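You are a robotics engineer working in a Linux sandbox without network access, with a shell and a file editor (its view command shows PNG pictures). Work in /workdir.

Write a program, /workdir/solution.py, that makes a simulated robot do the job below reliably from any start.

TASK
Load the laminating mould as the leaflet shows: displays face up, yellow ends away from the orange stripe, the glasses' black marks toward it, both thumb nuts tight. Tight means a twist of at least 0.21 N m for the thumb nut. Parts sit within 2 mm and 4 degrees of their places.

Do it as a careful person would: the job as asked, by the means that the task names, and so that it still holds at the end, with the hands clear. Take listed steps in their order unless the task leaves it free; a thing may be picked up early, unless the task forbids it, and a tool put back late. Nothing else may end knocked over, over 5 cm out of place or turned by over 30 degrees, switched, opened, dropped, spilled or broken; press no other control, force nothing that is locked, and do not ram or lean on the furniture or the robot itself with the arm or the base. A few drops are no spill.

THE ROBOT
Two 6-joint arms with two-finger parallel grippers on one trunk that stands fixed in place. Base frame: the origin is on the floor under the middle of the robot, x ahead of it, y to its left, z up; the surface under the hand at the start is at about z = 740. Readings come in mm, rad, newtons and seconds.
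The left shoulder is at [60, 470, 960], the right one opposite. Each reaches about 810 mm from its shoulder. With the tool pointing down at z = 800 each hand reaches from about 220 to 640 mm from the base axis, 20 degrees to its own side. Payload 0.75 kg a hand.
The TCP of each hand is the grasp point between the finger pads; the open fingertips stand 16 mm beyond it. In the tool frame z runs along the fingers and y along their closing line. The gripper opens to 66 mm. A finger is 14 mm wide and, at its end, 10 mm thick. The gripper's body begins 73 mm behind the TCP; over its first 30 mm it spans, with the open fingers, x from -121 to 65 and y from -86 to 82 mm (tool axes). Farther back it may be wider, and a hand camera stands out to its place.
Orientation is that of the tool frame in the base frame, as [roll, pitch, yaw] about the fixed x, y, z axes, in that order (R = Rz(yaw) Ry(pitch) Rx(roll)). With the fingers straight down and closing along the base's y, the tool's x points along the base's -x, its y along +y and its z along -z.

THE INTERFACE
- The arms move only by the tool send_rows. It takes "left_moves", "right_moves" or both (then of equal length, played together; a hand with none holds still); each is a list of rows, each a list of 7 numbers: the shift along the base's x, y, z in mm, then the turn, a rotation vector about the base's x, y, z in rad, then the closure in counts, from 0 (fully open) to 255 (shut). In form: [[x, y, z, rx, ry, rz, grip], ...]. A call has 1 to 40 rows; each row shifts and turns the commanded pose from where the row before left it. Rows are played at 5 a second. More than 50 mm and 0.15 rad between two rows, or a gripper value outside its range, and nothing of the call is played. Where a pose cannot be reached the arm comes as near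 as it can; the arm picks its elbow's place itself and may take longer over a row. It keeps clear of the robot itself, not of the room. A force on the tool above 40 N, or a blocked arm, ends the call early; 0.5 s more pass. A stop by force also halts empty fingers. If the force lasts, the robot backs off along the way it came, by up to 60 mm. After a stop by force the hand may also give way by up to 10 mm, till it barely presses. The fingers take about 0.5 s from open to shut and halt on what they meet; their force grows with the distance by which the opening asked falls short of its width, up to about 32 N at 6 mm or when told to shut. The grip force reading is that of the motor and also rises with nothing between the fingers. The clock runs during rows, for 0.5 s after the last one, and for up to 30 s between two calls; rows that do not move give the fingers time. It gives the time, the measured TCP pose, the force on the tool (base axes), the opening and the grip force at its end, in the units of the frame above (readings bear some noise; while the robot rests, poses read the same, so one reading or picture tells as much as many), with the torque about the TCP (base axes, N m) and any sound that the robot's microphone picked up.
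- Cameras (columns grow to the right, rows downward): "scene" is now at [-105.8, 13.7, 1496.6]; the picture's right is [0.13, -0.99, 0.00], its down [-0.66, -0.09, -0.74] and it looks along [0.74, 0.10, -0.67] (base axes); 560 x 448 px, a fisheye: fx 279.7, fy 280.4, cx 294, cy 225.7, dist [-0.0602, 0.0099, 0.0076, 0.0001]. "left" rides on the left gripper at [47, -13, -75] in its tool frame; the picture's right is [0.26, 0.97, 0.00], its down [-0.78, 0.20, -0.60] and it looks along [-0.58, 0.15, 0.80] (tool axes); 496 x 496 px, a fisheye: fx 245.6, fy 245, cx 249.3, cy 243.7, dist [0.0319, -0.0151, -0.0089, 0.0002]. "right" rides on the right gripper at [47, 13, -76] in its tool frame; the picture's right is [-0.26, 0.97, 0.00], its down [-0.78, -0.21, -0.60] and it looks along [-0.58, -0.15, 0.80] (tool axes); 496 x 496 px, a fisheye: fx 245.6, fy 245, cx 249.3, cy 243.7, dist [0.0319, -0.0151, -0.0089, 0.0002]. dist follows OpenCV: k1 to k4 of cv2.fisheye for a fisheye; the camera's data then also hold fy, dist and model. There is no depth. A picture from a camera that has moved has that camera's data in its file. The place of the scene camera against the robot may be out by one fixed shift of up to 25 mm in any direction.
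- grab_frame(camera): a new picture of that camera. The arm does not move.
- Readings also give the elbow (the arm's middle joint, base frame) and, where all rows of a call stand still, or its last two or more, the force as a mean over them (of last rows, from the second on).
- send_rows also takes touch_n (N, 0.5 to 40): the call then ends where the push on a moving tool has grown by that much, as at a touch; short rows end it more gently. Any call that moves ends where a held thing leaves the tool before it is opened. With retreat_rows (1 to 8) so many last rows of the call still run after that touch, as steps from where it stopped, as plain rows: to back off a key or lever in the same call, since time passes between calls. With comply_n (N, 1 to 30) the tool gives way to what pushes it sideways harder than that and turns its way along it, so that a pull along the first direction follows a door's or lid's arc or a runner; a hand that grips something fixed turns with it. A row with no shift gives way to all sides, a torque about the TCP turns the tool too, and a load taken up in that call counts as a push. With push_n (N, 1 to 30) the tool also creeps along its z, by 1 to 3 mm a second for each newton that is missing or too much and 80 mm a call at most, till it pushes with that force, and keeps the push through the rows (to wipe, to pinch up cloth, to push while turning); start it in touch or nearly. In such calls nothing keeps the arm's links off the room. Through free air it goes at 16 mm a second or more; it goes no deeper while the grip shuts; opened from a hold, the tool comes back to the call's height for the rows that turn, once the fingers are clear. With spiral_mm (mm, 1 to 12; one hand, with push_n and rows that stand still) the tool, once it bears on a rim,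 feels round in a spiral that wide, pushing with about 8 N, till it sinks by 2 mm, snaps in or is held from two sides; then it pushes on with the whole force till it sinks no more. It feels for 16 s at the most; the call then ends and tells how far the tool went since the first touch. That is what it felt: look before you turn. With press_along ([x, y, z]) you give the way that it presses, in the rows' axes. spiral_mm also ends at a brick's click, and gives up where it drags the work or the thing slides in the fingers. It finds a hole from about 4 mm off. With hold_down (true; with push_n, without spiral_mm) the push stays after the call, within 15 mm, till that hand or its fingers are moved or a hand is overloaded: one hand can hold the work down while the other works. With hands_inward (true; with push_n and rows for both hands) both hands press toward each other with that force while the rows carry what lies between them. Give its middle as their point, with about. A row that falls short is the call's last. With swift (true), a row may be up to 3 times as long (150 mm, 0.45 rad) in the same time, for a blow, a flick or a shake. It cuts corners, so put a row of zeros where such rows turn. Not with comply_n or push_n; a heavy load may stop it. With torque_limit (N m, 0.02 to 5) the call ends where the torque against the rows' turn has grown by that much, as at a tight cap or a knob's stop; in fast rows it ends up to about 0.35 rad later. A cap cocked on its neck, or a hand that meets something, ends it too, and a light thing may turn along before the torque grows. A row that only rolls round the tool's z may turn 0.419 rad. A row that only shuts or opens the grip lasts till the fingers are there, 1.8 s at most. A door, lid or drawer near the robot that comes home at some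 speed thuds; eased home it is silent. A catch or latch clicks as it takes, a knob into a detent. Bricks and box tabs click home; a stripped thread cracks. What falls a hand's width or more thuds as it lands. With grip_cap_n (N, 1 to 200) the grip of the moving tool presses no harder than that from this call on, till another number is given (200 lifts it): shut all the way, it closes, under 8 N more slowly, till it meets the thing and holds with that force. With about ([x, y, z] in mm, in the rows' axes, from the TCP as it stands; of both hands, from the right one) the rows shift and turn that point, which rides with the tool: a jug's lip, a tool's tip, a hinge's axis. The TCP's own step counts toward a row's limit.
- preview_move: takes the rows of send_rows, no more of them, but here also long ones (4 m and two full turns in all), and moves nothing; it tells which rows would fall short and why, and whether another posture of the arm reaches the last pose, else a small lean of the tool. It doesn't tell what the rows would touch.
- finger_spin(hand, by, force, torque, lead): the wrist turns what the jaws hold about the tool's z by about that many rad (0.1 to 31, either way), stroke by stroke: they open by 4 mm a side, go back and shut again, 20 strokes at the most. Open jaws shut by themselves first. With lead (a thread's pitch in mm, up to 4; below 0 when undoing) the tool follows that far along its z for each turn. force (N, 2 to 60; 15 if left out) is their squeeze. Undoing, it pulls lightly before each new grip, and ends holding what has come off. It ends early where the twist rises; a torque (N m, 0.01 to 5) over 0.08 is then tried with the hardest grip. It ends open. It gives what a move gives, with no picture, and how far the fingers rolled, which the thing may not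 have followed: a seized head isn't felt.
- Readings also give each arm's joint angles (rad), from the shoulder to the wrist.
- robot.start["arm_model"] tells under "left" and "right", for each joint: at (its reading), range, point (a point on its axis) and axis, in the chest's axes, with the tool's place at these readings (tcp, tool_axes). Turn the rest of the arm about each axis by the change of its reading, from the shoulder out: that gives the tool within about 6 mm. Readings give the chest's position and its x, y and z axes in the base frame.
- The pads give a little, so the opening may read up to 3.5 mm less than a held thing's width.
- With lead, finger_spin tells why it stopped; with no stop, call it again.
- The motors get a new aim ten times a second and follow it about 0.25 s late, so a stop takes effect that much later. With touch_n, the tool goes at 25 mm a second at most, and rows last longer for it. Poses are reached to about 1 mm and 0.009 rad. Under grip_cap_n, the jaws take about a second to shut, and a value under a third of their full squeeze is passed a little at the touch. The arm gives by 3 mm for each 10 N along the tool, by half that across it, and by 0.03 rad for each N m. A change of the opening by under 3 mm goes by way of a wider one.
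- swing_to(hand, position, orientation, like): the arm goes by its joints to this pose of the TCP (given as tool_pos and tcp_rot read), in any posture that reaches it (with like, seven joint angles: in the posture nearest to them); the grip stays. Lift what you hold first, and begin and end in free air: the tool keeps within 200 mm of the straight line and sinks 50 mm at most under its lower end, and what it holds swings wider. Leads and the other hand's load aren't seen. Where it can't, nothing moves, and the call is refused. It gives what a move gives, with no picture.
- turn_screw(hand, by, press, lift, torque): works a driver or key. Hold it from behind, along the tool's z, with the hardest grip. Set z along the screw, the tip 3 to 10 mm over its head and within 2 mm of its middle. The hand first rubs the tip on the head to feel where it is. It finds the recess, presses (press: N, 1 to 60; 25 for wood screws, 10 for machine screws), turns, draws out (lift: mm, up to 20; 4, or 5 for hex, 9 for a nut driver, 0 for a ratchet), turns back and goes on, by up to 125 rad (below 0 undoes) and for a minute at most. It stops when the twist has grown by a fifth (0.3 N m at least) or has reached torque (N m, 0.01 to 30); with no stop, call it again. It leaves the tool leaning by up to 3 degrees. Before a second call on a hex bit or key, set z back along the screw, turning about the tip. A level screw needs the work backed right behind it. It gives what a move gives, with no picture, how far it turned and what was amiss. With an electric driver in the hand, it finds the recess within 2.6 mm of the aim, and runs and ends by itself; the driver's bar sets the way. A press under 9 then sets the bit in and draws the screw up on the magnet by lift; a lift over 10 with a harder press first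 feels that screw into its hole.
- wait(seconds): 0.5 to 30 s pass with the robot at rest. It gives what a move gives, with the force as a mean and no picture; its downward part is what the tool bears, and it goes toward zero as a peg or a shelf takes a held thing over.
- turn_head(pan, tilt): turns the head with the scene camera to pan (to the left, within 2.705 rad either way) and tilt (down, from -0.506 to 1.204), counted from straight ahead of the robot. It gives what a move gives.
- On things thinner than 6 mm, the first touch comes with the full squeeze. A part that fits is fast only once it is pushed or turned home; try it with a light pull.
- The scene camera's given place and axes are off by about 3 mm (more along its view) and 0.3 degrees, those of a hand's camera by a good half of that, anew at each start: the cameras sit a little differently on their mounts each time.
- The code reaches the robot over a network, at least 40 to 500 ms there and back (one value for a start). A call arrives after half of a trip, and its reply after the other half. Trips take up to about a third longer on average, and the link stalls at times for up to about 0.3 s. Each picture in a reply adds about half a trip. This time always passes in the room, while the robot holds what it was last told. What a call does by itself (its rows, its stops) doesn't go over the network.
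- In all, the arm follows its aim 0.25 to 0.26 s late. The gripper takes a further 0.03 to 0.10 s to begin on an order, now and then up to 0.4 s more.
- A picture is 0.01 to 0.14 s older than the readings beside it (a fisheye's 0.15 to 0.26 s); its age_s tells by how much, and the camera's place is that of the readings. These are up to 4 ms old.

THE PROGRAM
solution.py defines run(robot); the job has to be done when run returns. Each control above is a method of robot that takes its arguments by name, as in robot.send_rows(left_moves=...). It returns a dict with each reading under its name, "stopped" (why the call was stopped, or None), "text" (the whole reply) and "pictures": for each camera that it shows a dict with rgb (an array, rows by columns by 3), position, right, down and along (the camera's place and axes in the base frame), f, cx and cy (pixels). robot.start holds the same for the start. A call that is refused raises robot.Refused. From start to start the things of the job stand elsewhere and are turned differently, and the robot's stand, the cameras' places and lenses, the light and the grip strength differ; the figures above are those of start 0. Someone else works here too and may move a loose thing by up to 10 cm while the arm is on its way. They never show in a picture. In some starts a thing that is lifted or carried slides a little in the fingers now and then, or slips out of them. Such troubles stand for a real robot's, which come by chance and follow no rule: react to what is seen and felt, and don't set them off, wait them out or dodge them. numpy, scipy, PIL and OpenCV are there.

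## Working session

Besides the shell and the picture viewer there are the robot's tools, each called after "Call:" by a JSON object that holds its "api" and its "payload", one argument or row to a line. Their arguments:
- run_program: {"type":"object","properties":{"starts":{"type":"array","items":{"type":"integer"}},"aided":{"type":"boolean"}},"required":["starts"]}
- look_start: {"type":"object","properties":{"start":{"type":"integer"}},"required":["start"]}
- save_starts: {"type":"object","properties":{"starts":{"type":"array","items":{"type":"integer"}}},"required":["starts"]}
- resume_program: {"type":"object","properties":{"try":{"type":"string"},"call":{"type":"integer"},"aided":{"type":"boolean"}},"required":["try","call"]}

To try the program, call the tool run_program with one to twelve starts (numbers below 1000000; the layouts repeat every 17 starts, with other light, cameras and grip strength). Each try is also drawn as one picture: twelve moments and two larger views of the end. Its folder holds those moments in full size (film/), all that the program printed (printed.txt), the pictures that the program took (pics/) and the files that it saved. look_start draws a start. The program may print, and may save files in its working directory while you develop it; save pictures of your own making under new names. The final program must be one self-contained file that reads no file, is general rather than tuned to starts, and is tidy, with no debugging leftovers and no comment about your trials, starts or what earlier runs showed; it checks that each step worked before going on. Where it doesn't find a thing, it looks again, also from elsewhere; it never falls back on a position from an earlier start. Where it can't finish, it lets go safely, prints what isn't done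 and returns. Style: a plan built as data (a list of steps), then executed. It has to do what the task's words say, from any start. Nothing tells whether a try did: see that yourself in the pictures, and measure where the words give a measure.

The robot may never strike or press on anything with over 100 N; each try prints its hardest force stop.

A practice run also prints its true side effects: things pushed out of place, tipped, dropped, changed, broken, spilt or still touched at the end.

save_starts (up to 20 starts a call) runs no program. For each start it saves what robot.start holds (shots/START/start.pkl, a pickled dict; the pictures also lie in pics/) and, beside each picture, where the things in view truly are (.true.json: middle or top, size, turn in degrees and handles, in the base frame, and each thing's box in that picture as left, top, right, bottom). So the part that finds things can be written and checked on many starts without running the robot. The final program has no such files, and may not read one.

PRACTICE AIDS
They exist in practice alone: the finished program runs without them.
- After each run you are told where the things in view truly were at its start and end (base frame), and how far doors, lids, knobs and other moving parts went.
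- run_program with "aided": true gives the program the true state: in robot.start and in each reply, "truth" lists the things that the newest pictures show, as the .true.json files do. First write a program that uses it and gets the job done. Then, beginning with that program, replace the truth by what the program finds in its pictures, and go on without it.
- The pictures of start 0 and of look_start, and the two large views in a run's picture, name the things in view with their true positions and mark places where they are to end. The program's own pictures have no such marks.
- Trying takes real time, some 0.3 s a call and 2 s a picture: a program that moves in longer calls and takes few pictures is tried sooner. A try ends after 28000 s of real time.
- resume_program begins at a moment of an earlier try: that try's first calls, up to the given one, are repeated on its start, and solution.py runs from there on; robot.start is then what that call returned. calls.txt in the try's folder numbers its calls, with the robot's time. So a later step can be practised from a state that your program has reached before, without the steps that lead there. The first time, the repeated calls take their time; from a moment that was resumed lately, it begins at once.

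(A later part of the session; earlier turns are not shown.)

```bash
cd /workdir && cat src/62_guess.py src/65_stock.py src/25_parts.py
```

```text
# ---------------------------------------------------------------- telling from several pictures what lies where

def lying(level, mm, degrees):
    """Covariance of a thing that lies at an uncertain place, level on the table or else on other things."""
    z, tilt = (0.2, 0.02) if level else (6, 5)
    return spread([mm, mm, z], [tilt, tilt, degrees])


def askew(kind, A, B):
    """How far (mm) the outline of a thing moves between two poses, whichever way round it lies."""
    d = between(A, B)
    period = kind.turned[1] - kind.turned[0] if kind is not BOARD else 2 * np.pi
    turn = (yaw_of(B) - yaw_of(A) + period / 2) % period - period / 2
    return norm(d[:2]) + abs(turn) * min(kind.shape.radius, 70)


def rivals(kind):
    """The kinds whose edges may be taken for those of this one."""
    return SHEETS if kind in SHEETS else (kind.upright,)


def best_views(views, points):
    worth = np.array([view.worth(points).mean() for view in views])
    return [views[i] for i in np.argsort(-worth)[:4] if worth[i] > 0.3 * worth.max()]


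class Guess:
    """A place where a thing may lie, and how well the pictures bear that out."""

    def __init__(self, kind, T, views, on_top=False):
        self.kind, self.T, self.score, self.on_top = kind, T, 0.0, on_top
        self.level = kind not in SHEETS and T[2, 3] < TABLE + 1
        self.views = best_views(views, apply(T, kind.shape.points[::len(kind.shape.points) // 40]))

    @property
    def margin(self):
        """By how much the score is more than it needs to be."""
        return self.score - self.kind.least - 0.06 * self.on_top

    def weigh(self, bench):
        results = [self.tried(bench, self.T)]
        if 0.35 < results[0][0] < 0.7:
            results += [self.tried(bench, self.T @ move) for move in self.kind.alike]
        self.score, self.T = max(results, key=lambda result: result[0])

    def tried(self, bench, place):
        kind, cov = self.kind, lying(self.level, 5, 5)
        found, expected, ends = 0.0, 0.0, np.zeros(2)
        for view in self.views:
            T = inv(view.camera()[0]) @ place
            noise = sight_noise(T, kind.shape) + spread(0.7, 0.2)
            blockers = [] if self.on_top else bench.blockers(view, T, kind.shape, through=bench.all(*rivals(kind)))
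            f = fit(view, kind.shape, T, cov + noise, blockers)
            if f is None:
                continue
            found, expected = found + f.support, expected + f.length
            if f.share > 0.4 and f.support > 40:
                place = place @ nudge(cov @ np.linalg.solve(cov + noise, between(T, f.T)))
                cov = cov - cov @ np.linalg.solve(np.eye(6) + f.info @ (cov + noise), f.info) @ cov
                ends += marks(view, kind, f.T, blockers) if kind.mark else 0
            elif found < 0.3 * expected > 60:
                break
        return found / (expected + 90) * (0.5 if ends.max() < 0 else 1), place @ HALF_TURN if ends.argmax() else place

    def adopt(self, bench):
        """Adds the thing to those that are known."""
        thing = bench.add(self.kind, flat(*self.T[:2, 3], TABLE, yaw_of(self.T)) if self.level else self.T, lying(self.level, 3, 2))
        if self.on_top:
            for other in overlapping(bench, thing):
                other.under.append(thing)
        else:
            thing.under = overlapping(bench, thing)
        for view in self.views:
            bench.sight(view, thing, 0.4)
        return thing


def guesses(bench, views, kind, low, high):
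    """The likeliest places for things of a kind, weighed."""
    places, found, known = [], [], [thing for thing in bench.things if thing.kind is not REST]
    for score, T in sorted((c for view in views for c in candidates(view, kind, low, high, known)), key=lambda c: -c[0]):
        same = next((place for place in places if askew(kind, place[1], T) < 10), None)
        if same:
            same[0] += 0.3 * max(score - 0.33, 0)
        else:
            places.append([score, T])
    for _, T in sorted(places, key=lambda place: -place[0]):
        if len(found) < 2 * kind.count + 4 + 10 * bool(bench.all(*rivals(kind))) and all(askew(kind, guess.T, T) > (22 if guess.score > 0.5 else 10) for guess in found):
            found.append(Guess(kind, T, views))
            found[-1].weigh(bench)
    return found


def within(sheet, points, margin):
    """Which points lie over or under a sheet, grown by the margin."""
    return (np.abs(apply(inv(sheet.T), points)[:, :2]) < SHEET.max(0) + margin).all(1)


def overlapping(bench, sheet):
    """The other loose sheets that lie on a sheet or under it."""
    others = [other for other in bench.all(*SHEETS) if sheet.kind in SHEETS and other is not sheet and other.carrier is None]
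    return [other for other in others if within(other, apply(sheet.T, sheet.shape.points), -0.5).any()]


def crossing(bench, views, sheet, other):
    """How plainly the edges of a sheet show where they cross another; below 0 if they do not."""
    inside = within(other, apply(sheet.T, sheet.shape.points), -2)
    verdict = 0.0
    for view in best_views(views, apply(sheet.T, sheet.shape.points[inside])) if inside.any() else ():
        T = inv(view.camera()[0]) @ sheet.T
        found = refine(view, sheet.shape, T, T, spread(1.0, 0.3), bench.blockers(view, T, sheet.shape, sheet, [other, *sheet.under]))
        thirds = [b for b in bench.blockers(view, T, sheet.shape, sheet, sheet.under) if norm(b[1] - inv(view.camera()[0]) @ other.T).max() > 1e-6]
        e = Edges(view, sheet.shape, found.T if found else T, thirds)
        if inside[e.index].any():
            contrast = e.find(view, 1.5)[1]
            verdict += ((contrast ** 2 / (contrast ** 2 + 14.0 ** 2) - 0.4) * e.weight)[inside[e.index]].sum()
    return verdict


def stack(bench, views, sheet):
    """Tells for each sheet that overlaps this one which of the two lies on top."""
    for other in overlapping(bench, sheet):
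        points = apply(sheet.T, sheet.shape.points)
        higher = apply(inv(other.T), points[within(other, points, 0)])[:, 2].mean() - (sheet.kind.height + other.kind.height) / 2
        a, b = crossing(bench, views, sheet, other), crossing(bench, views, other, sheet)
        note('stack', sheet.kind.name, sheet.T[:2, 3].round(), other.kind.name, other.T[:2, 3].round(), a, b, higher)
        upper, lower = (sheet, other) if a - b + 4 * higher > 0 else (other, sheet)
        upper.under = [thing for thing in upper.under if thing is not lower]
        lower.under = [thing for thing in lower.under if thing is not upper] + [upper]


def discover(bench, views, kinds, low=LOW, high=HIGH):
    """Adds the things of these kinds that the pictures show and that are not yet known, the clearest first."""
    def wanted(kind):
        return len(bench.all(kind.upright)) < kind.count

    open_guesses = [guess for kind in kinds if wanted(kind) for guess in guesses(bench, views, kind, low, high)]
    added = []
    while open_guesses:
        best = max(open_guesses, key=lambda guess: (guess.margin > -bench.lenience, guess.score))
        note('best', best.kind.name, best.kind.upright.stances.index(best.kind), best.score, best.T[:3, 3], np.array([g.score for g in open_guesses if g.kind is best.kind]))
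        if best.margin <= -bench.lenience:
            break
        added.append(best.adopt(bench))
        stack(bench, views, added[-1])
        open_guesses = [guess for guess in open_guesses if guess is not best and wanted(guess.kind)]
        for guess in open_guesses:
            if norm(guess.T[:2, 3] - best.T[:2, 3]) < guess.kind.shape.radius + best.kind.shape.radius:
                guess.weigh(bench)
    return added + discover(bench, views, kinds, low, high) if added else []


def guesses_on_top(bench, views, kind, low, high):
    """The likeliest places for a thing that lies on top of whatever is there, be it the mould; weighed."""
    ground, under, found = bench.ground(), skin(kind.shape), []
    offered = [c for floor in TABLE + np.array([0, 18, 38]) for view in views for c in candidates(view, kind, low, high, floor=floor)]

    def new(T, others):
        return all(askew(kind, other.T, T) > 10 or abs(other.T[2, 3] - T[2, 3]) > 20 for other in others)

    def rests(T):
        points = apply(T, under)
        return (ground.height(points) > points[:, 2] + 6).mean() < 0.2 and ground.over(T, under, 3) < 6

    for _, T in sorted(offered, key=lambda c: -c[0]):
        rise = (ground.height(apply(T, under)) - under[:, 2]).max() - T[2, 3]
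        if len(found) < (6 if kind.tipped else 20) and abs(rise) < 11 + 10 * kind.big and new(T, bench.all(kind.upright) + found):
            T = ground.resting(T, 25) if kind in SHEETS else ground.resting(T, 60, face=under) if kind.big else shift(z=rise) @ T
            found.append(Guess(kind, T, views, on_top=True))
            found[-1].weigh(bench)
    return [guess for guess in found if new(guess.T, bench.all(kind.upright)) and (kind in SHEETS or rests(guess.T))]


def discover_on_top(bench, views, kind, low, high):
    """Adds a missing thing, upright or tipped over, wherever it has fallen. Tells whether the pictures show one."""
    found = [guess for stance in kind.stances for guess in guesses_on_top(bench, views, stance, low, high)]
    best = max(found, key=lambda guess: guess.score, default=None)
    note('on top', np.array([max([g.score for g in found if g.kind is k], default=0) for k in kind.stances]), best and best.T[:3, 3])
    return bool(best and best.margin > -bench.lenience and best.adopt(bench))

# ---------------------------------------------------------------- taking stock of the table

def find_mould(bench):
    """Finds the mould with the head's camera, and gives that picture."""
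    for pan, tilt in ((0, 0.8), (0.35, 0.85), (-0.35, 0.85), (0, 1.05), (0, 0.55)):
        view = bench.overview(pan, tilt)
        camera, wide = view.camera()[0], spread([6, 6, 1], [0.2, 0.2, 3])
        fits = [fit(view, MOULD.shape, inv(camera) @ T, wide) for _, T in candidates(view, MOULD, LOW, HIGH)]
        fits = [f for f in fits if f and f.share > MOULD.least and f.support > 100]
        if fits:
            T = max(fits, key=lambda f: f.share * f.support ** 0.5).T
            T = camera @ T @ (HALF_TURN if marks(view, MOULD, T).argmax() else np.eye(4))
            bench.mould = bench.mould or bench.add(MOULD, T, spread(1, 1))
            bench.mould.put(flat(*T[:2, 3], TABLE, yaw_of(T)), [20, 20, 0.1], [0.03, 0.03, 2])
            bench.sight(view, bench.mould, 0.45)
            return view
    raise Trouble("the mould is not to be seen")


def calibrate(bench, arm):
    """Shows the mould to a hand's camera from several sides, which tells the errors of the arm."""
    postures, good = [], 0
    while good < 5:
        if len(postures) - good in (3, 6):
            find_mould(bench)
        if len(postures) - good > 8:
            raise Trouble(f"the {arm.hand} hand's camera does not find the mould")
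        points = apply(bench.mould.T, lattice((-110, -40, 40, 110), (-75, 0, 75), (DECK,)))
        view = bench.view_of(arm, points, *((170, 290) if good else (260, 330)), postures)
        postures.append(arm.q)
        good += bench.sight(view, bench.mould)[1]


class TableTop:
    """Where the head's camera shows the table to be bare but for the things of the job."""

    CELL = 4.0

    def __init__(self, view, things):
        plan = view.from_above(LOW, HIGH, TABLE, self.CELL)
        taken = view.shadows([thing for thing in things if thing.kind is not BOARD], LOW, plan.clear.shape, TABLE, self.CELL)
        beside = ~taken & (cv2.dilate(taken.astype(np.uint8), np.ones((15, 15), np.uint8)) > 0)
        colour = np.log(plan.smooth + 8)
        colour -= np.median(colour[beside], 0)
        light = colour.mean(2)
        bare = (norm(colour - light[..., None]) < 0.07) & (np.abs(light) < 0.25) & (plan.clear > 0)
        x, y, width, height = cv2.boundingRect(np.uint8(taken))
        among = cv2.rectangle(np.zeros_like(plan.clear), (x - 3, y - 3), (x + width + 15, y + height + 3), 1, -1)
        mask = cv2.morphologyEx(np.uint8(bare | taken), cv2.MORPH_CLOSE, np.ones((2, 2), np.uint8))
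        self.mask = cv2.erode(mask, np.ones((5, 5), np.uint8), borderValue=0) & among > 0

    def bare(self, points):
        j, i = (np.clip((points[..., k] - LOW[k]) / self.CELL + 0.5, 0, self.mask.shape[1 - k] - 1).astype(int) for k in (0, 1))
        return self.mask[i, j]


def take_stock(bench):
    """Finds all the things of the job, and learns the arms' errors on the way."""
    overview = find_mould(bench)
    for arm in bench.arms:
        calibrate(bench, arm)
    boards = discover(bench, [overview], [BOARD], *BACK)
    views = bench.survey(LOW, HIGH)
    for board in boards:
        bench.forget(board)
    discover(bench, [overview] + views, [BOARD], *BACK)
    discover(bench, [overview] + views, [PLATE])
    discover(bench, views, SHEETS)
    discover(bench, [overview] + views, [REST, GUIDE, NUT])
    for sheet in sorted(bench.all(*SHEETS), key=lambda sheet: -len(bench.covers(sheet))):
        sheet.loosen([0, 0, 2], [1.5, 1.5, 0])
        bench.lay(sheet)
    bench.top = TableTop(overview, bench.things)

# ---------------------------------------------------------------- the parts (mm; z = 0 is the underside)

# The mould's x runs along its long side, its y toward the orange stripe.
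DECK, BED, BAY, PIN_Y, STUD_X = 14.0, 24.0, 48.0, 70.35, 104.0
THREAD, HOME, PITCH = 49.0, 41.0, 1.25      # the heights at which a nut's thread takes and at which it is home
RIB = 88.5                                  # from one rib of the sheet rest to the next


def bore(x, radius, height, sides=16):
    """The two mouths of a hole that goes right through."""
    return drawn(disc(x, 0, radius, sides), height, DARK) + moved(drawn(disc(x, 0, radius, sides), 0, DARK), pose(turns(0, np.pi)))


def mould_shape():
    solids = [Solid(rect(-119, 119, -84.2, 84.2), 3.3, DECK, cue=BLUE)]
    for side in (-1, 1):
        x = side * BAY
        solids.append(Solid(rect(x - 24.9, x + 24.9, -55.9, 55.9), DECK, BED))
        solids.append(Solid(disc(side * STUD_X, 0, 3.95), DECK, 52.5, edges="rim side foot"))
        for pin in itertools.product((x - 22, x + 22), (-PIN_Y, PIN_Y)):
            solids.append(Solid(disc(*pin, 2.95, 12), DECK, 22.5, edges="side foot"))
            solids.append(Solid(disc(*pin, 2.95, 12), 22.5, 26.5, disc(*pin, 1.2, 12), edges="side rim"))
    return Shape(solids, drawn(rect(-119, 119, 79, 84.2), DECK, YELLOW, [0]))


def guide_shape():
    """The origin lies between the two holes; the arms point along y."""
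    solids = [Solid(rect(-37, 37, -7, 7.2), 0, 18.6, cue=LIGHT),
              Solid(rect(-29.4, 29.4, 2.8, 7.2), 18.6, 21.6, rect(-29.4, 29.4, 2.8, 3.55), "rim")]
    for side in (-1, 1):
        arm, ridge = (rect(*sorted((side * inner, side * 37)), 7.2, 21.1) for inner in (29.4, 31.8))
        solids += [Solid(arm, 0, 18.6, cue=LIGHT), Solid(arm, 18.6, 21.7, ridge, "rim", LIGHT)]
    return Shape(solids, bore(-22, 3.43, 18.6) + bore(22, 3.43, 18.6), step=1.5)


def plate_shape():
    solids = [Solid(rect(-118, 118, -62, 62), 5, 10, cue=BLUE, edges="top side"),
              Solid(rounded(9.6, 31.4, 2, 2), 10, 37.3, edges="rim foot", cue=DARK)]
    solids += [Solid(rect(x - 27, x + 27, -54, 54), 0, 5, edges="") for x in (-BAY, BAY)]
    return Shape(solids, drawn(disc(-STUD_X, 0, 4.84), 10) + drawn(disc(STUD_X, 0, 4.84), 10))


def nut_shape():
    solids = [Solid(disc(0, 0, 14.88, 12), 4.7, 16, cue=YELLOW), Solid(disc(0, 0, 8, 12), 0, 4.7, edges="side foot")]
    return Shape(solids, bore(0, 4.5, 16, 12), step=1.5)


def rest_shape():
    ribs = [Solid(rect(x - 16.5, x + 16.5, -45, 45), 3.5, 11) for x in RIB * (np.arange(6) - 2.5)]
    return Shape([Solid(rect(-258, 258, -55, 55), 0, 3.5, cue=BLUE, edges="top")] + ribs, step=3.0)


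def pad_shape():
    return Shape([Solid(SHEET, 0, 4, edges="rim foot", cue=RED)], step=1.5)


def display_shape():
    """The yellow end lies toward -y."""
    marks = drawn(rounded(28, 62.3, 5.3), 2, DARK) + drawn(rect(-15.3, 15.3, -62.4, -54.8), 2, YELLOW)
    return Shape([Solid(SHEET, 0, 2, edges="")], marks + drawn(disc(0, 55.5, 2.1, 8), 2, LIGHT), step=1.5)


def glass_shape():
    """The black mark lies toward +y."""
    marks = drawn(rect(-25.6, 25.6, -50.3, 50.5), 1, DARK) + drawn(rect(-6.7, 6.7, 55.6, 58), 1, DARK)
    return Shape([Solid(SHEET, 0, 1, edges="rim", cue=LIGHT)], marks, step=1.5)


def board_shape():
    """A leaflet board. Its foot runs along x and it leans back toward y."""
    foot = rect(-211, 211, 0, 2)
    return Shape([Solid(foot, 2, 265, foot + [0, 147], edges="top side")], drawn(foot, 2, LIGHT, [0]), step=5.0)


def swatch(x, y, z, cue, contrast, beside):
    """A mark that tells one end from the other: points on it, points beside it, and how they differ."""
    on = np.array([[u, y, z] for u in x])
    return on, on + beside, MIXES[cue] / contrast


@dataclass(eq=False)
class Kind:
    name: str
    shape: Shape
    count: int
    level: float            # the height of the edges by which it is found
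    turned: tuple           # the range of turns in which it has to be sought
    least: float            # the score from which it is taken to be found
    mark: tuple = None      # what tells one end from the other
    alike: tuple = ()       # the moves after which it looks much the same

    def __post_init__(self):
        self.upright = self.righted = self
        self.stance, self.stances = np.eye(4), [self]

    def tip_over(self, axis, angle, righted, turned=(0, 2 * np.pi), cant=0.0):
        """The kind as it lies when it has tipped over; a quarter turn in the fingers makes it the kind righted."""
        def lying(R):
            return shift(*-(R @ self.shape.centre)[:2], -(self.shape.corners @ R[2]).min()) @ pose(R)

        shape = self.shape.moved(lying(turns(axis, angle + cant)))
        kind = Kind(self.name, shape, self.count, 0.8 * shape.corners[:, 2].max(), turned, self.least + 0.04)
        kind.upright, kind.righted, kind.stance = self, righted, lying(turns(axis, angle))
        self.stances.append(kind)
        return kind

    @property
    def tipped(self):
        return self is not self.upright

    @property
    def height(self):
        return self.shape.corners[:, 2].max()

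    @property
    def big(self):
        return self.shape.radius > 100

    def tracked(self):
        """The shape by which a thing is followed once it is found. A white one may be darker than what is behind it."""
        shape = copy.copy(self.shape)
        shape.cue = np.where((shape.cue == LIGHT) & (self.upright is GUIDE), ANY, shape.cue)
        return shape


SHEET, ANY_WAY, EITHER_WAY, HALF_TURN = rounded(29, 63, 6.4), (0, 2 * np.pi), (0, np.pi), flat(0, 0, 0, np.pi)
BOARD = Kind("leaflet", board_shape(), 2, 2.0, (-1.9, -1.25), 0.5)
REST = Kind("sheet rest", rest_shape(), 1, 7.0, EITHER_WAY, 0.45, alike=(shift(-RIB), shift(RIB)))
MOULD = Kind("mould", mould_shape(), 1, DECK, ANY_WAY, 0.47, swatch(range(-110, 111, 20), 81.6, DECK, RED, 20, (0, -12, 0)))
GUIDE = Kind("end guide", guide_shape(), 4, 18.6, ANY_WAY, 0.46)
PAD = Kind("pad", pad_shape(), 2, 4.0, EITHER_WAY, 0.6)
DISPLAY = Kind("display", display_shape(), 2, 2.0, ANY_WAY, 0.57, swatch(range(-12, 13, 4), -58.6, 2, YELLOW, 60, (0, 9, 0)), (HALF_TURN,))
GLASS = Kind("glass", glass_shape(), 2, 1.0, EITHER_WAY, 0.57, swatch(range(-4, 5, 2), 56.8, 1, DARK, 50, (14, 0, 0)), (HALF_TURN,))
PLATE = Kind("press plate", plate_shape(), 1, 10.0, EITHER_WAY, 0.52)
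NUT = Kind("thumb nut", nut_shape(), 2, 16.0, (0, np.pi / 6), 0.42)
NUT_ON_RIM = NUT.tip_over(1, -np.pi / 2, NUT)
NUT_ON_HEAD = NUT.tip_over(1, np.pi, NUT_ON_RIM, NUT.turned)
GUIDE_ON_END = GUIDE.tip_over(1, -np.pi / 2, GUIDE)
GUIDE_ON_BACK = GUIDE.tip_over(0, np.pi / 2, GUIDE_ON_END)
GUIDE_ON_HEAD = GUIDE.tip_over(0, np.pi, GUIDE_ON_END, cant=-0.28)
GUIDE_ON_ARMS = GUIDE.tip_over(0, -np.pi / 2, GUIDE_ON_END)
SHEETS = (PAD, DISPLAY, GLASS)
```

```bash
cd /workdir && cat src/45_belief.py | sed -n 60,125p; cat dev/e9.py; cat dev/t64.py
```

```text
            for member in self.members:
                member.correct(change[member.slot])
        link = self.cov @ H.T
        self.cov -= link @ np.linalg.solve(np.eye(6) + info @ (cov + noise), info) @ link.T
        self.cov = (self.cov + self.cov.T) / 2

    def measure(self, outer, inner, T, cov):
        """Takes in that one frame stands at T in the other, give or take cov."""
        now, _, prior = self.relative(outer, inner)
        found = now @ nudge(prior @ np.linalg.solve(prior + cov, between(now, T)))
        self.learn(outer, inner, found, np.linalg.inv(cov), 0)


class Thing:
    """A thing on the table. Its pose is kept in the frame of what carries it: the table, the mould or a hand."""

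    def __init__(self, belief, kind, T, cov):
        self.belief, self.kind, self.shape = belief, kind, kind.tracked
        self.carrier, self.local = None, T
        self.under = []         # the sheets that lie on it
        self.ends = 0.0         # how sure it is which end is which
        self.fresh = False      # whether it was seen from close by since it last moved
        self.seat_failed = False    # whether it was seen not to sit right, where it lies now
        self.misses = 0         # how often a hand has failed to take it
        self.shoves = 0         # how often it was drawn along
        self.screwed = 0.0      # how far a nut was turned down its stud (rad)
        self.tight = False
        belief.enrol(self, cov)

    def correct(self, d):
        self.local = self.local @ nudge(d)

    def frame(self):
        return self.belief.step(self.carrier.frame() if self.carrier else self.belief.base(), self.local, self.slot)

    @property
    def T(self):
        return self.carrier.T @ self.local if self.carrier else self.local

    def hand_to(self, carrier):
        self.local, H, _ = self.belief.relative(carrier.frame if carrier else self.belief.base, self.frame)
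        self.carrier, cov = carrier, self.belief.cov
        cov[self.slot] = H @ cov
        cov[:, self.slot] = cov @ H.T

    def become(self, kind):
        self.kind, self.shape = kind, kind.tracked

    def turn(self, by):
        """Takes the thing's frame to be turned by that much against what it was."""
        self.local, A, cov = self.local @ by, adjoint(inv(by)), self.belief.cov
        cov[self.slot] = A @ cov[self.slot]
        cov[:, self.slot] = cov[:, self.slot] @ A.T

    def loosen(self, mm, degrees):
        """Adds doubt along the thing's axes, or along the tool's if a hand holds it."""
        A = adjoint(inv(self.local)) if isinstance(self.carrier, Arm) else np.eye(6)
        self.belief.loosen(self.slot, A @ spread(mm, degrees) @ A.T)

    def put(self, local, mm, degrees):
        self.local = local
        self.belief.reset(self.slot, spread(mm, degrees))

def run(robot):
    bench=Bench(robot); take_stock(bench); draw=bench.random.uniform
    def truth(thing):
        for e in REC.recent[::-1]:
            tr=[t for t in e if t['name']==thing.kind.name and norm(np.array(t['centre'])-thing.T[:3,3])<45]
            if tr: return '%s t%d'%(tr[0]['centre'],tr[0]['tilt'])
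    def kn(k): return k.name[-3:]+str(k.upright.stances.index(k))
    order=[NUT_ON_HEAD,GUIDE_ON_BACK,NUT_ON_RIM,GUIDE_ON_HEAD,NUT_ON_HEAD,GUIDE_ON_ARMS]
    k0=int(abs(robot.start['left_tool_pos'][0])*10)%6
    for target in order[k0:]+order[:k0]:
      try:
        kind=target.upright
        cands=[t for t in bench.all(kind) if t.carrier is None and t.kind is kind]
        thing,arm=min(itertools.product(cands,bench.arms),key=lambda p:norm(p[1].linkage.shoulder-p[0].T[:3,3]))
        for _ in range(4):
            H=Routes(bench,thing).takings(arm); lean=np.abs(H.after[:,2,0])
            hold=H[int(np.argmin(H.risk-(6*lean if 'HEAD' and target in (NUT_ON_HEAD,GUIDE_ON_HEAD) else 0)))]
            if not thing.fresh: inspect(bench,arm,thing,thing.T@hold.before); continue
            take(bench,Leg(0,thing,arm,hold,kind,thing.T,False))
            if arm.load: break
        if not arm.load: note('X not taken'); continue
        around=Surroundings(bench,thing); spots=free_spots(bench,around,kind)
        spots=spots[(spots[:,2,3]<TABLE+1)&(spots[:,0,3]>340)&(spots[:,0,3]<560)&(around.ground.height(spots[:,:3,3],45)<=TABLE)]
        n=6000; R=turns(2,draw(-np.pi,np.pi,n))@turns(1,draw(-1.5,1.0,n))@DOWN@turns(2,draw(-np.pi,np.pi,n))
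        P=spots[bench.random.integers(0,len(spots),n),:3,3]
        tools=poses(R,P); tools[:,2,3]+=6-bench.ground().over_all(tools,OPEN,arm.load_points(),8)
        up=(tools@thing.local@inv(target.stance))[:,2,2]
        score=up-(tools[:,2,3]-TABLE)/300-reach(arm,tools)/3
        tool=tools[score.argmax()]; note('X target',kn(target),'up',up[score.argmax()],'h',tool[2,3]-TABLE)
        bench.travel(arm,arm.solve(shift(z=30)@tool)); arm.follow(arm.line(tool),6)
        arm.jaws(OPEN,4)
        lost=thing; things=set(bench.things)
        for n in range(14):
            try:
                if lost:
                    t,lost=lost,None; recover(bench,t)
                    thing=[t for t in bench.all(kind) if t not in things][0]; things=set(bench.things); note('X found',kn(thing.kind),thing.T[:3,3],truth(thing))
                if thing.kind is kind and thing.carrier is None: note('X upright',truth(thing)); break
                step=[s for s in PLAN if s.kind is kind][0]
                move=next_move(bench,thing,lambda o:bench.mould.T@np.concatenate([s for s in PLAN if s.kind is o.kind.upright][0].places),True)
                note('X MOVE',kn(thing.kind),move and kn(move.kind),move and describe(move),truth(thing))
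                if move is None: break
                if arm_:=[a for a in bench.arms if a.load]: put(bench,next_move(bench,arm_[0].load,lambda o:bench.mould.T@np.concatenate([s for s in PLAN if s.kind is o.kind.upright][0].places),True) if move.thing is not arm_[0].load else move)
                elif not move.thing.fresh: inspect(bench,move.arm,move.thing,move.thing.T@move.hold.before)
                else: take(bench,move)
            except Trouble as t:
                note('X TROUBLE',t); lost=t.thing if isinstance(t,Lost) else None
                if 'to be found' in str(t): break
      except Trouble as t: note('X TROUBLE outer',t)
      for a in bench.arms:
        if a.load: set_down(bench,a)
    for a in bench.arms: withdraw(bench,a)
import pickle,sys,numpy as np
from lib import *
for run in sys.argv[1:]:
    L=pickle.load(open(f'../runs/{run.replace("_","_start")}/log.pkl','rb')); out={0:[],180:[]}
    for i,e in enumerate(L):
        r=e[2]
        if e[0]!='grab_frame' or 'cam' not in r or e[1]['camera']=='scene': continue
        for k,T in r['things']:
            if k!='thumb nut' or abs(T[2,3]-740)>1: continue
            t=[t for t in r.get('truth') or [] if t['name']==k and norm(t['centre'][:2]-T[:2,3])<14]
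            P=inv(r['cam'])@T; v=View(r['pictures'][e[1]['camera']])
            if not t or norm(P[:3,3])>200 or t[0]['tilt'] not in out or norm(v.project(P[:3,3])-248)>170: continue
            f=[fit(v,K.shape,P,spread([1.5,1.5,1],[.5,.5,5])) for K in (NUT,NUT_ON_HEAD)]
            if all(f) and max(x.share for x in f)>0.5: out[t[0]['tilt']].append('%d:%.2f/%.2f'%(norm(P[:3,3]),f[0].share,f[1].share))
    print(run,'UP',' '.join(out[0][:9]),'| HEAD',' '.join(out[180][:8]))
```

```bash
cd /workdir && cat src/70_holds.py src/72_routes.py src/74_shoves.py
```

```text
# ---------------------------------------------------------------- ways to hold a thing

@dataclass
class Grip:
    """How a kind of thing is held."""
    width: float            # between the fingers
    force: float            # N
    press: float            # how much deeper than its hold the hand is sent
    release: float          # the opening at which it is let go
    drop: float = 0.0       # how high over its place in the mould it is let go, to slide home on the pins or guides
    aside: float = 1.7      # how far to the side of that it may then be,
    above: float = 4.5      # and how far above
    seat: tuple = (2.2, 2.8)    # how far to the side of its place and above it the pictures may show it in the end


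GRIPS = {GUIDE: Grip(14.2, 20, 0, 22, 10, 1.9), PLATE: Grip(19.4, 40, 0, 34, 1, 3.4, 6.5, (3.2, 3.2)),
         NUT: Grip(29.8, 15, 0, OPEN, 0, 3.0, 1.7, (3.0, 2.5)), PAD: Grip(58, 10, 2.5, OPEN, 8, seat=(2.5, 3.5)),
         DISPLAY: Grip(58, 10, 2.5, OPEN, 5, seat=(2.2, 3.3)), GLASS: Grip(58, 10, 2.5, OPEN, 3.5, seat=(2.2, 2.4))}
GRIPS |= {NUT_ON_HEAD: Grip(29.8, 20, 0, 46), NUT_ON_RIM: Grip(29.8, 20, 0, 46), GUIDE_ON_END: Grip(14.2, 20, 0, 54),
          GUIDE_ON_HEAD: Grip(14.2, 20, 0, 36), GUIDE_ON_BACK: Grip(21.6, 20, 0, 42), GUIDE_ON_ARMS: Grip(21.6, 20, 0, 42)}
LEANS = (0, -0.15, 0.15, -0.3, 0.3, -0.45, 0.45, -0.6, -0.74, -0.87)


def tool_at(point, spin, lean):
    """The tool's pose with its fingertips' lowest edge at a point. Without spin the fingers close along y;
    they lean about that line, below 0 with the camera's side down."""
    R = turns(2, spin) @ turns(1, lean) @ DOWN
    return pose(R, np.array(point) - R @ [-7 * np.sign(lean), 0, TIP])


class Holds:
    """Poses of the tool in a thing's frame, before and after the jaws have turned the thing straight;
    the opening at which they come down, what they hold between them, and how risky each is."""

    def __init__(self, before, after, gap, width, risk):
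        self.before, self.after, self.gap, self.width, self.risk = (np.array(a) for a in (before, after, gap, width, risk))

    def __getitem__(self, i):
        return Holds(self.before[i], self.after[i], self.gap[i], self.width[i], self.risk[i])


def pinch(kind):
    """Where the fingertips go on a nut or a guide that may have tipped over, and the spins with which they can."""
    point = apply(kind.stance, (0, 0, 10.3) if kind.upright is NUT else (8, 0, 10.8))
    return np.r_[point[:2], max(point[2] - 4, 2.5)], np.arange(12) * np.pi / 6 if kind is NUT_ON_HEAD else (0, np.pi)


@functools.cache
def righting_holds(kind):
    """The holds in which a thing that has tipped over can be given a quarter turn, and be put down as the next kind."""
    lying, floor, grip, found = kind if kind.righted.tipped else kind.upright, Ground([], 0), GRIPS[kind], []
    for spin, lean in lattice(pinch(kind)[1], np.arange(-0.96, 1, 0.04)):
        tool = inv(lying.stance) @ tool_at(pinch(lying)[0], np.pi * (spin >= np.pi), lean)
        before, after = flat(0, 0, 0, spin % np.pi) @ kind.stance @ tool, kind.righted.stance @ tool
        room = floor.over_hand(np.array([before, after]), grip.release).min()
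        found += [(before, after, grip.release, grip.width, 1 / room)] if room > 1 else []
    return Holds(*zip(*found))


@functools.cache
def holds(kind, plain=False):
    """The ways to hold a kind of thing; the plain ones are those for a thing that lies clear of others."""
    found = []

    def offer(point, spins, gap, risk, skew=0.0, roll=0.0, width=GRIPS[kind].width):
        for spin, lean in itertools.product(spins, LEANS) if risk <= (0 if plain else 3.5) else ():
            after = pose(turns(1, roll), (0, 0, -29 * abs(roll))) @ tool_at(point, spin, lean)
            before = shift(*point) @ flat(0, 0, 0, skew) @ inv(shift(*point)) @ after
            droop = (0.3 + abs(lean)) * abs(point[1]) / 4 * (kind in SHEETS and lean != 0)
            found.append((before, after, gap, width, risk + (8 if kind is PLATE else 1.6) * lean ** 2 + droop))

    along, across = (0, np.pi), (np.pi / 2, -np.pi / 2)
    if kind in SHEETS:
        for y, skew, roll in itertools.product((0, -10, 10, -20, 20, -32, 32), (0, -0.11, 0.11, -0.22, 0.22), (0, -0.06, 0.06, -0.12, 0.12)):
            offer((0, y, 0), across, OPEN, (y / 25) ** 2 + 40 * skew ** 2 + 80 * roll ** 2, skew, roll)
    elif kind is GUIDE:
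        for x, z, gap, skew in itertools.product((0, -9, 9), (8, 12), (34, 24), (0, -0.3, 0.3, -0.6, 0.6)):
            if gap > 30 or not skew:
                offer((x, 0, z), along, gap + 15 * abs(skew), abs(x) / 25 + (z - 8) / 8 + (34 - gap) / 25 + 3 * skew ** 2, skew)
        for x, z, skew in itertools.product((-33.2, 33.2), (8, 12), (0, -0.3, 0.3)):
            offer((x, 7, z), along, 48, 2.6 + (z - 8) / 8 + 3 * skew ** 2, skew, width=28.1)
    elif kind.tipped:
        offer(*pinch(kind), GRIPS[kind].release, 0)
    elif kind is PLATE:
        offer((0, 0, 17), across, 40, 0)
        offer((0, 0, 19), along, OPEN, 3.5, width=63.6)
    else:
        for gap in (46, 38):
            offer((0, 0, 6), np.arange(12) * np.pi / 6, gap, (46 - gap) / 25)
    return Holds(*zip(*found))


def reach(arm, tools, lift=28):
    """How risky it is to work at each pose of the tool: endless if it, or the place above it, is at the arm's limits."""
    outward = 4 * unit((tools[..., :3, 3] - arm.linkage.shoulder) * [1, 1, 0])
    low, high = (arm.solve(poses(tools[..., :3, :3], tools[..., :3, 3] + outward + [0, 0, up])) for up in (-3, lift))
    room = np.minimum(arm.linkage.room(low), arm.linkage.room(high))
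    risk = 0.6 * np.exp(-np.maximum(room, 0) / 0.06) + 2.5 * near_trunk(tools)
    return np.where((room > 0) & (np.abs(high - low).max(-1) < 0.5), risk, np.inf)


class Surroundings:
    """What stands about a thing that is to be taken or put down."""

    def __init__(self, bench, thing, *without):
        others = [other for other in bench.things if other not in (thing, *without) and other.carrier not in bench.arms]
        self.thing, self.ground = thing, Ground(others)
        self.loose = Ground([other for other in others if other.kind not in (REST, MOULD) and other.carrier is None], 0)

    def risk(self, arm, tools, gap, width):
        """How risky it is for the fingers to come down, or to open, at each pose of the tool."""
        risk = reach(arm, tools)
        if self.thing.kind is PLATE:
            risk += (np.maximum(norm((tools[..., :3, 3] - arm.linkage.shoulder)[..., :2]) - 560, 0) / 50) ** 2
        gap, width = np.broadcast_to(gap, risk.shape), np.broadcast_to(width, risk.shape)
        for opening, held in set(zip(gap[risk < np.inf], width[risk < np.inf])):
            chosen = (risk < np.inf) & (gap == opening) & (width == held)
            risk[chosen] += self.crowding(tools[chosen], opening, held)
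        return risk

    def crowding(self, tools, gap, width):
        kind = self.thing.kind
        tips = fingertips(gap, width)
        near, wide = (self.ground.over(tools, tips, grow) for grow in (1, 3))
        hand = self.ground.over_hand(tools, gap) - GRIPS[kind].press
        risk = np.where(hand > 0, 0.5 * np.exp(-np.maximum(hand, 0) / 4), np.inf)
        if kind not in SHEETS:
            return np.where(near > -1, risk + 0.8 * (wide < 0) + 0.8 * (near < 0), np.inf)
        bite = kind.height + np.minimum(self.ground.over(tools, fingertips(width + 1), 1), near + 1.5)
        risk += np.interp(bite, (0, 1, 3), (3, 0.5, 0)) + 1.0 * (kind.height + wide < -1.5)
        risk += np.interp(bite, (2.2, 3.5), (2, 0)) * np.abs(tools[:, 2, 0])
        on_another, kept_down = (self.loose.over(tools, both_fingers(np.array([[0, 0, TIP]]), span), 0) < 7 for span in (0, gap + 7))
        risk += 6 * (on_another & ~kept_down)       # the jaws would close on two sheets
        return np.where(bite > -0.2, risk + 2.0 * (self.loose.over(tools, tips, 2) < GRIPS[kind].press + 0.5), np.inf)

# ---------------------------------------------------------------- routes: which hand, which hold, and which stops on the way

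STOP_RISK = 2.0


def free_spots(bench, around, kind, count=350):
    """Poses in which a thing would stand firmly and clear of others: on the table, the sheet rest or the press plate."""
    here, draw = np.r_[around.thing.T[:2, 3], yaw_of(around.thing.T)], bench.random.uniform
    places = np.r_[here + draw(-1, 1, (25, 3)) * [25, 25, 0.2], draw([*LOW, -np.pi], [*HIGH, np.pi], (6000, 3))]
    places = places[bench.top.bare(places) & (around.loose.height(places, 18) == 0)]
    yaws, places = places[:, 2], places * [1, 1, 0]
    spots, under = poses(turns(2, yaws), places), skin(kind.shape)
    points = np.float32(under @ np.swapaxes(spots[:, :3, :3], 1, 2) + places[:, None])
    spots[:, 2, 3] = z = (around.ground.height(points, 3) - under[:, 2]).max(1)
    touching = around.ground.height(points) - under[:, 2] > z[:, None] - 0.7
    firm = np.ones(len(spots), bool)
    for way in disc(0, 0, 1, 8):
        extent = under[:, :2] @ way
        firm &= np.where(touching, extent, 0).max(1) >= min(11, 0.9 * extent[under[:, 2] == under[:, 2].min()].max())
    off_mould = Ground([bench.mould], 0).height(points, 12).max(1) == 0
    on_plate = (kind is NUT) & (np.abs(z - TABLE - 41) < 5)
    clear = bench.top.bare(points).all(1) & (around.loose.height(points, 18).max(1) == 0) & (off_mould | on_plate)
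    return spots[firm & clear][:count]


def spots_across(bench, around):
    """Poses in which a sheet or the plate would lie crosswise on the mould, where both hands get at it."""
    ways = (-np.pi / 2, np.pi / 2)
    if around.thing.kind is PLATE:
        return np.array([bench.mould.T @ flat(x, 0, DECK + GUIDE.height, way) for x, way in lattice((-30, -15, 0, 15, 30), ways)])
    offered = lattice((-6, 0, 6), (-0.3, -0.15, 0, 0.15, 0.3), ways)
    return np.array([around.ground.resting(bench.mould.T @ flat(0, y, BED, skew + way), 25) for y, skew, way in offered])


@dataclass
class Leg:
    """One carry: the hand, its hold, which way up it puts the thing and where."""
    risk: float
    thing: Thing
    arm: Arm
    hold: Holds
    kind: Kind
    to: np.ndarray
    final: bool


class Routes:
    """The ways in which a thing can get to a goal, with up to two stops at which the hold or the hand is changed."""

    def __init__(self, bench, thing, *without, righting=True):
        self.bench, self.thing, self.without = bench, thing, without
        self.kind = thing.kind.righted if righting and thing.carrier not in bench.arms else thing.kind
        self.around = Surroundings(bench, thing, *without)
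        self.plain = holds(self.kind, True)

    def spots(self):
        spots = free_spots(self.bench, self.around, self.kind)
        return np.r_[spots, spots_across(self.bench, self.around)] if self.kind in (PLATE, *SHEETS) else spots

    def at_spots(self):
        return {arm: self.setting(arm, self.spots, self.plain) for arm in self.bench.arms}

    def setting(self, arm, places, held):
        """The risk of putting the thing down, for each place and each hold."""
        gap = np.minimum(GRIPS[self.kind].release - GRIPS[self.kind].width + held.width, OPEN)
        return self.around.risk(arm, places[:, None] @ held.after, gap, held.width)

    def finishing(self, arm, goals, held):
        """The same for the goals, where the hand should be upright: for a nut it has to be."""
        lean = np.arccos(np.clip(-held.after[:, 2, 2], -1, 1))
        risk = self.setting(arm, shift(z=GRIPS[self.kind].drop) @ goals, held) + 2.5 * lean ** 2
        return np.where((lean > 0.12) & (self.kind is NUT), np.inf, risk)

    def remaining(self, goals):
        """For each spot, the risk of getting from it to a goal."""
        if self.kind.tipped:
            then = righting_holds(self.kind)
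            tools = self.spots[:, None] @ then.before
            risks = [self.around.risk(arm, tools, then.gap, then.width) + then.risk for arm in self.bench.arms]
            return STOP_RISK + np.min(risks, (0, 2))
        left = np.full(len(self.spots), np.inf)
        for _ in range(2):
            ways = []
            for arm, at in self.at_spots.items():
                onward = np.minimum(self.finishing(arm, goals, self.plain).min(0), (at + left[:, None]).min(0, initial=np.inf))
                ways.append((at + self.plain.risk + onward).min(1))
            left = STOP_RISK + np.minimum(*ways)
        return left

    def takings(self, arm):
        """The better holds in which a hand can take the thing where it lies, each with its whole risk."""
        offered = holds(self.kind) if self.kind is self.thing.kind else righting_holds(self.thing.kind)
        risk = offered.risk + self.around.risk(arm, self.thing.T @ offered.before, offered.gap, offered.width)
        risk += self.thing.misses * self.bench.random.uniform(0.5, 1.5, len(risk))
        order = np.argsort(risk)[:np.isfinite(risk).sum()]
        order = order[np.sort(np.unique(offered.after[order, :3, :3].round(3).reshape(len(order), 9), axis=0, return_index=True)[1])]
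        found = offered[order]
        found.risk = risk[order]
        return found

    def safest(self, arm, held, places, onward, final, far=1500):
        """The best pair of a hold and a place; a way as long as far counts as one unit of risk."""
        risk = held.risk + onward + norm(places[:, None, :2, 3] - self.thing.T[:2, 3]) / far
        place, hold = np.unravel_index(risk.argmin(), risk.shape)
        return Leg(risk.min(), self.thing, arm, held[hold], self.kind, places[place], final)

    def best(self, goals, aside=False):
        """The first leg of the best route, or None. With aside it ends at a stop, wherever the goals are."""
        carrier, legs, askance, hanging = self.thing.carrier, [], False, False
        if carrier in self.bench.arms:
            held = inv(self.thing.local)
            askance, hanging = norm(held[2, :3] - carrier.hold.after[2, :3]) > 0.11, held[2, 3] - carrier.hold.after[2, 3] > 7
            held[2, 3] -= min(apply(held, fingertips(carrier.gap))[:, 2].min(), 0)
            choices = {carrier: Holds([held], [held], [OPEN], [carrier.hold.width], [0.0])}
        else:
            choices = {arm: self.takings(arm) for arm in self.bench.arms}
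        choices, far = {arm: held for arm, held in choices.items() if len(held.risk)}, 40 if hanging else 1500
        for arm, held in choices.items() if not (aside or self.kind.tipped) else ():
            legs.append(self.safest(arm, held, goals, self.finishing(arm, goals, held) + 4 * askance, True, far))
        least = min((held.risk.min() for held in choices.values()), default=np.inf)
        if min((leg.risk for leg in legs), default=np.inf) > least + STOP_RISK + 0.5 and len(self.spots):
            left = np.minimum(self.remaining(goals), 50 if aside or carrier in self.bench.arms else np.inf)
            left[aside & (norm(self.spots[:, :2, 3] - self.bench.mould.T[:2, 3]) < 80)] = np.inf
            for arm, held in choices.items():
                legs.append(self.safest(arm, held, self.spots, self.setting(arm, shift(z=2) @ self.spots, held) + left[:, None], False, far))
        leg = min((leg for leg in legs if leg.risk < np.inf), key=lambda leg: leg.risk, default=None)
        if self.kind is not self.thing.kind and (leg is None or leg.hold.risk > 2.5):       # it needs more room to be righted
            return Routes(self.bench, self.thing, *self.without, righting=False).best(goals, aside) or leg
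        return leg

# ---------------------------------------------------------------- drawing a sheet to where it can be taken

SHOVE_GAP = 6.0


@dataclass
class Shove:
    """The fingertips press on a sheet and draw it along. The poses are given in the sheet's frame at the start."""
    risk: float
    thing: Thing
    arm: Arm
    tools: np.ndarray
    to: np.ndarray


class Shoves:
    """The ways in which a sheet can be drawn along."""

    def __init__(self, bench, sheet):
        self.bench, self.sheet, self.routes = bench, sheet, Routes(bench, sheet)
        self.around, self.ground = self.routes.around, self.routes.around.ground

        # Whether a rim just bears on something or just misses it is told by how the sheet is seen to lie.
        def misfit(size):
            return norm(between(sheet.T, self.ground.resting(sheet.T, 15, face=SHEET_FACE * size)) * [0, 0, 1, 30, 30, 0]) + 8 * abs(size[0] - 1)

        size = min(np.array([[1, 1, 0], [0.9, 0.95, 0], [1.1, 1.05, 0]]), key=misfit)
        self.face, self.rim = SHEET_FACE[::2] * size, GLASS.shape.points[~GLASS.shape.marked] * size

    def pressed(self, point):
        """The pose to which the sheet tips when it is pressed at a point."""
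        T = self.sheet.T
        for _ in range(3):
            T = self.ground.resting(T, 15, point, self.face)
        return T

    def sliding(self, point, heading):
        """The poses through which it then goes when it is drawn one way, till it would run into something."""
        path = [self.pressed(point)]
        while len(path) < 45:
            T = shift(5 * np.cos(heading), 5 * np.sin(heading)) @ path[-1]
            rim = apply(T, self.rim)
            before = path[-1][2, 3] - (rim[:, :2] - path[-1][:2, 3]) @ path[-1][:2, 2] / path[-1][2, 2]
            if (self.ground.height(rim) > np.maximum(rim[:, 2], before) + 1.0).any() or len(path) > 8 and self.bench.top.bare(rim).mean() < 0.8:
                break
            path.append(self.ground.resting(T, 25, point, self.face))

    def pressing(self, path, point):
        """The safest way to press on it all along a path: (risk, arm, the tool's poses). The pads grip only while the hand leans little against it."""
        turned = np.array([tool_at((0, 0, 0), spin, lean) for spin, lean in lattice(np.arange(24) * np.pi / 12, (0.3, -0.3, 0.45, -0.45, -0.6))])
        tools = np.array([shift(*apply(T, point + [0, 0, self.sheet.kind.height])) for T in path]) @ turned[:, None]
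        lean = np.arccos(-(tools[..., :3, 2] * path[:, :3, 2]).sum(-1)).max(1)
        risks = np.array([reach(arm, tools).max(1) for arm in self.bench.arms]) + lean ** 2 + 40 * np.maximum(lean - 0.61, 0)
        risks[:, self.ground.over_hand(tools, SHOVE_GAP).min(1) < 7] = np.inf
        arm, best = np.unravel_index(risks.argmin(), risks.shape)
        return risks.min(), self.bench.arms[arm], tools[best]

    def points(self):
        """The best points at which to press, each with its risk: the sheet should lie firm and level under them."""
        found = []
        for point in lattice((0, -14, 14), (0, -24, 24, -46, 46), (0,)):
            tilt = max(tilt_of(self.pressed(point + aside)) for aside in lattice((-5, 5), (-8, 8), (0,)))
            risk = 6 * tilt + norm(point / [40, 100, 1]) + self.bench.random.uniform(0, 0.5 * self.sheet.shoves)
            found.append((risk + self.pressing(self.pressed(point)[None], point)[0], risk, point))
        return [(risk, point) for whole, risk, point in sorted(found, key=lambda f: f[0])[:3] if whole < np.inf]

    def taking(self, places):
        """For each place, the risk of taking the sheet from there. Where that needs another shove, an open place near a shoulder is best."""
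        plain, arms = self.routes.plain, self.bench.arms
        points = places[:, None, :3, 3] + self.face @ np.swapaxes(places[:, :3, :3], 1, 2)
        hemmed = (self.ground.height(points, 20) > points[..., 2] + 1).mean(1)
        far = np.min([norm(places[:, :2, 3] - arm.linkage.shoulder[:2]) for arm in arms], 0)
        risk = np.min([(self.routes.setting(arm, places, plain) + plain.risk).min(1) for arm in arms], 0)
        return np.minimum(risk, 4 + 10 * hemmed + np.maximum(far - 520, 0) / 20) + 4 * (self.around.loose.height(points, 5) > 0).mean(1)

    def best(self):
        """The safest shove, or None. The sheet may follow only a part of the way."""
        guiding = [yaw_of(thing.T) for thing in self.bench.all(MOULD, REST)]
        headings = np.r_[np.arange(20) * np.pi / 10, np.add.outer(guiding, np.arange(4) * np.pi / 2).ravel()]
        found, shoves = [], []
        for (risk, point), heading in itertools.product(self.points(), headings):
            path = self.sliding(point, heading)
            if len(path) >= 5:
                ends = np.array([self.ground.resting(T, 15, face=self.face) for T in path[::2]])
                risks, steps = self.taking(ends), np.arange(len(ends))
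                risks = 0.7 * risks + 0.3 * risks[steps * 3 // 4] + steps / 12
                last = 2 + risks[2:].argmin()
                found.append((risk + risks[last], point, path[:2 * last + 1], ends[last]))
        for risk, point, path, end in sorted(found, key=lambda f: f[0])[:8]:
            more, arm, tools = self.pressing(path, point)
            shoves.append(Shove(1.2 + self.sheet.shoves + risk + more, self.sheet, arm, inv(self.sheet.T) @ tools, inv(self.sheet.T) @ end))
        return min((shove for shove in shoves if shove.risk < np.inf), key=lambda shove: shove.risk, default=None)


def next_move(bench, thing, goals, aside=False):
    """What to do next to get a thing to a goal: carry it, draw it along, or carry a neighbour out of the way."""
    leg = Routes(bench, thing).best(goals(thing), aside)
    if thing.carrier in bench.arms or leg and leg.hold.risk < 2.5:
        return leg
    moves = [(leg.hold.risk, leg)] if leg else []
    if thing.kind in SHEETS and (shove := Shoves(bench, thing).best()):
        moves.append((shove.risk, shove))
    for other in bench.neighbours(thing):
        if not other.under:
            then = Routes(bench, thing, other).best(goals(thing), aside)
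            first = then and then.hold.risk < 3 and Routes(bench, other).best(goals(other), True)
            if first:
                moves.append((then.hold.risk + first.hold.risk + STOP_RISK, first))
    return min(moves, key=lambda move: move[0], default=(0, None))[1]
```

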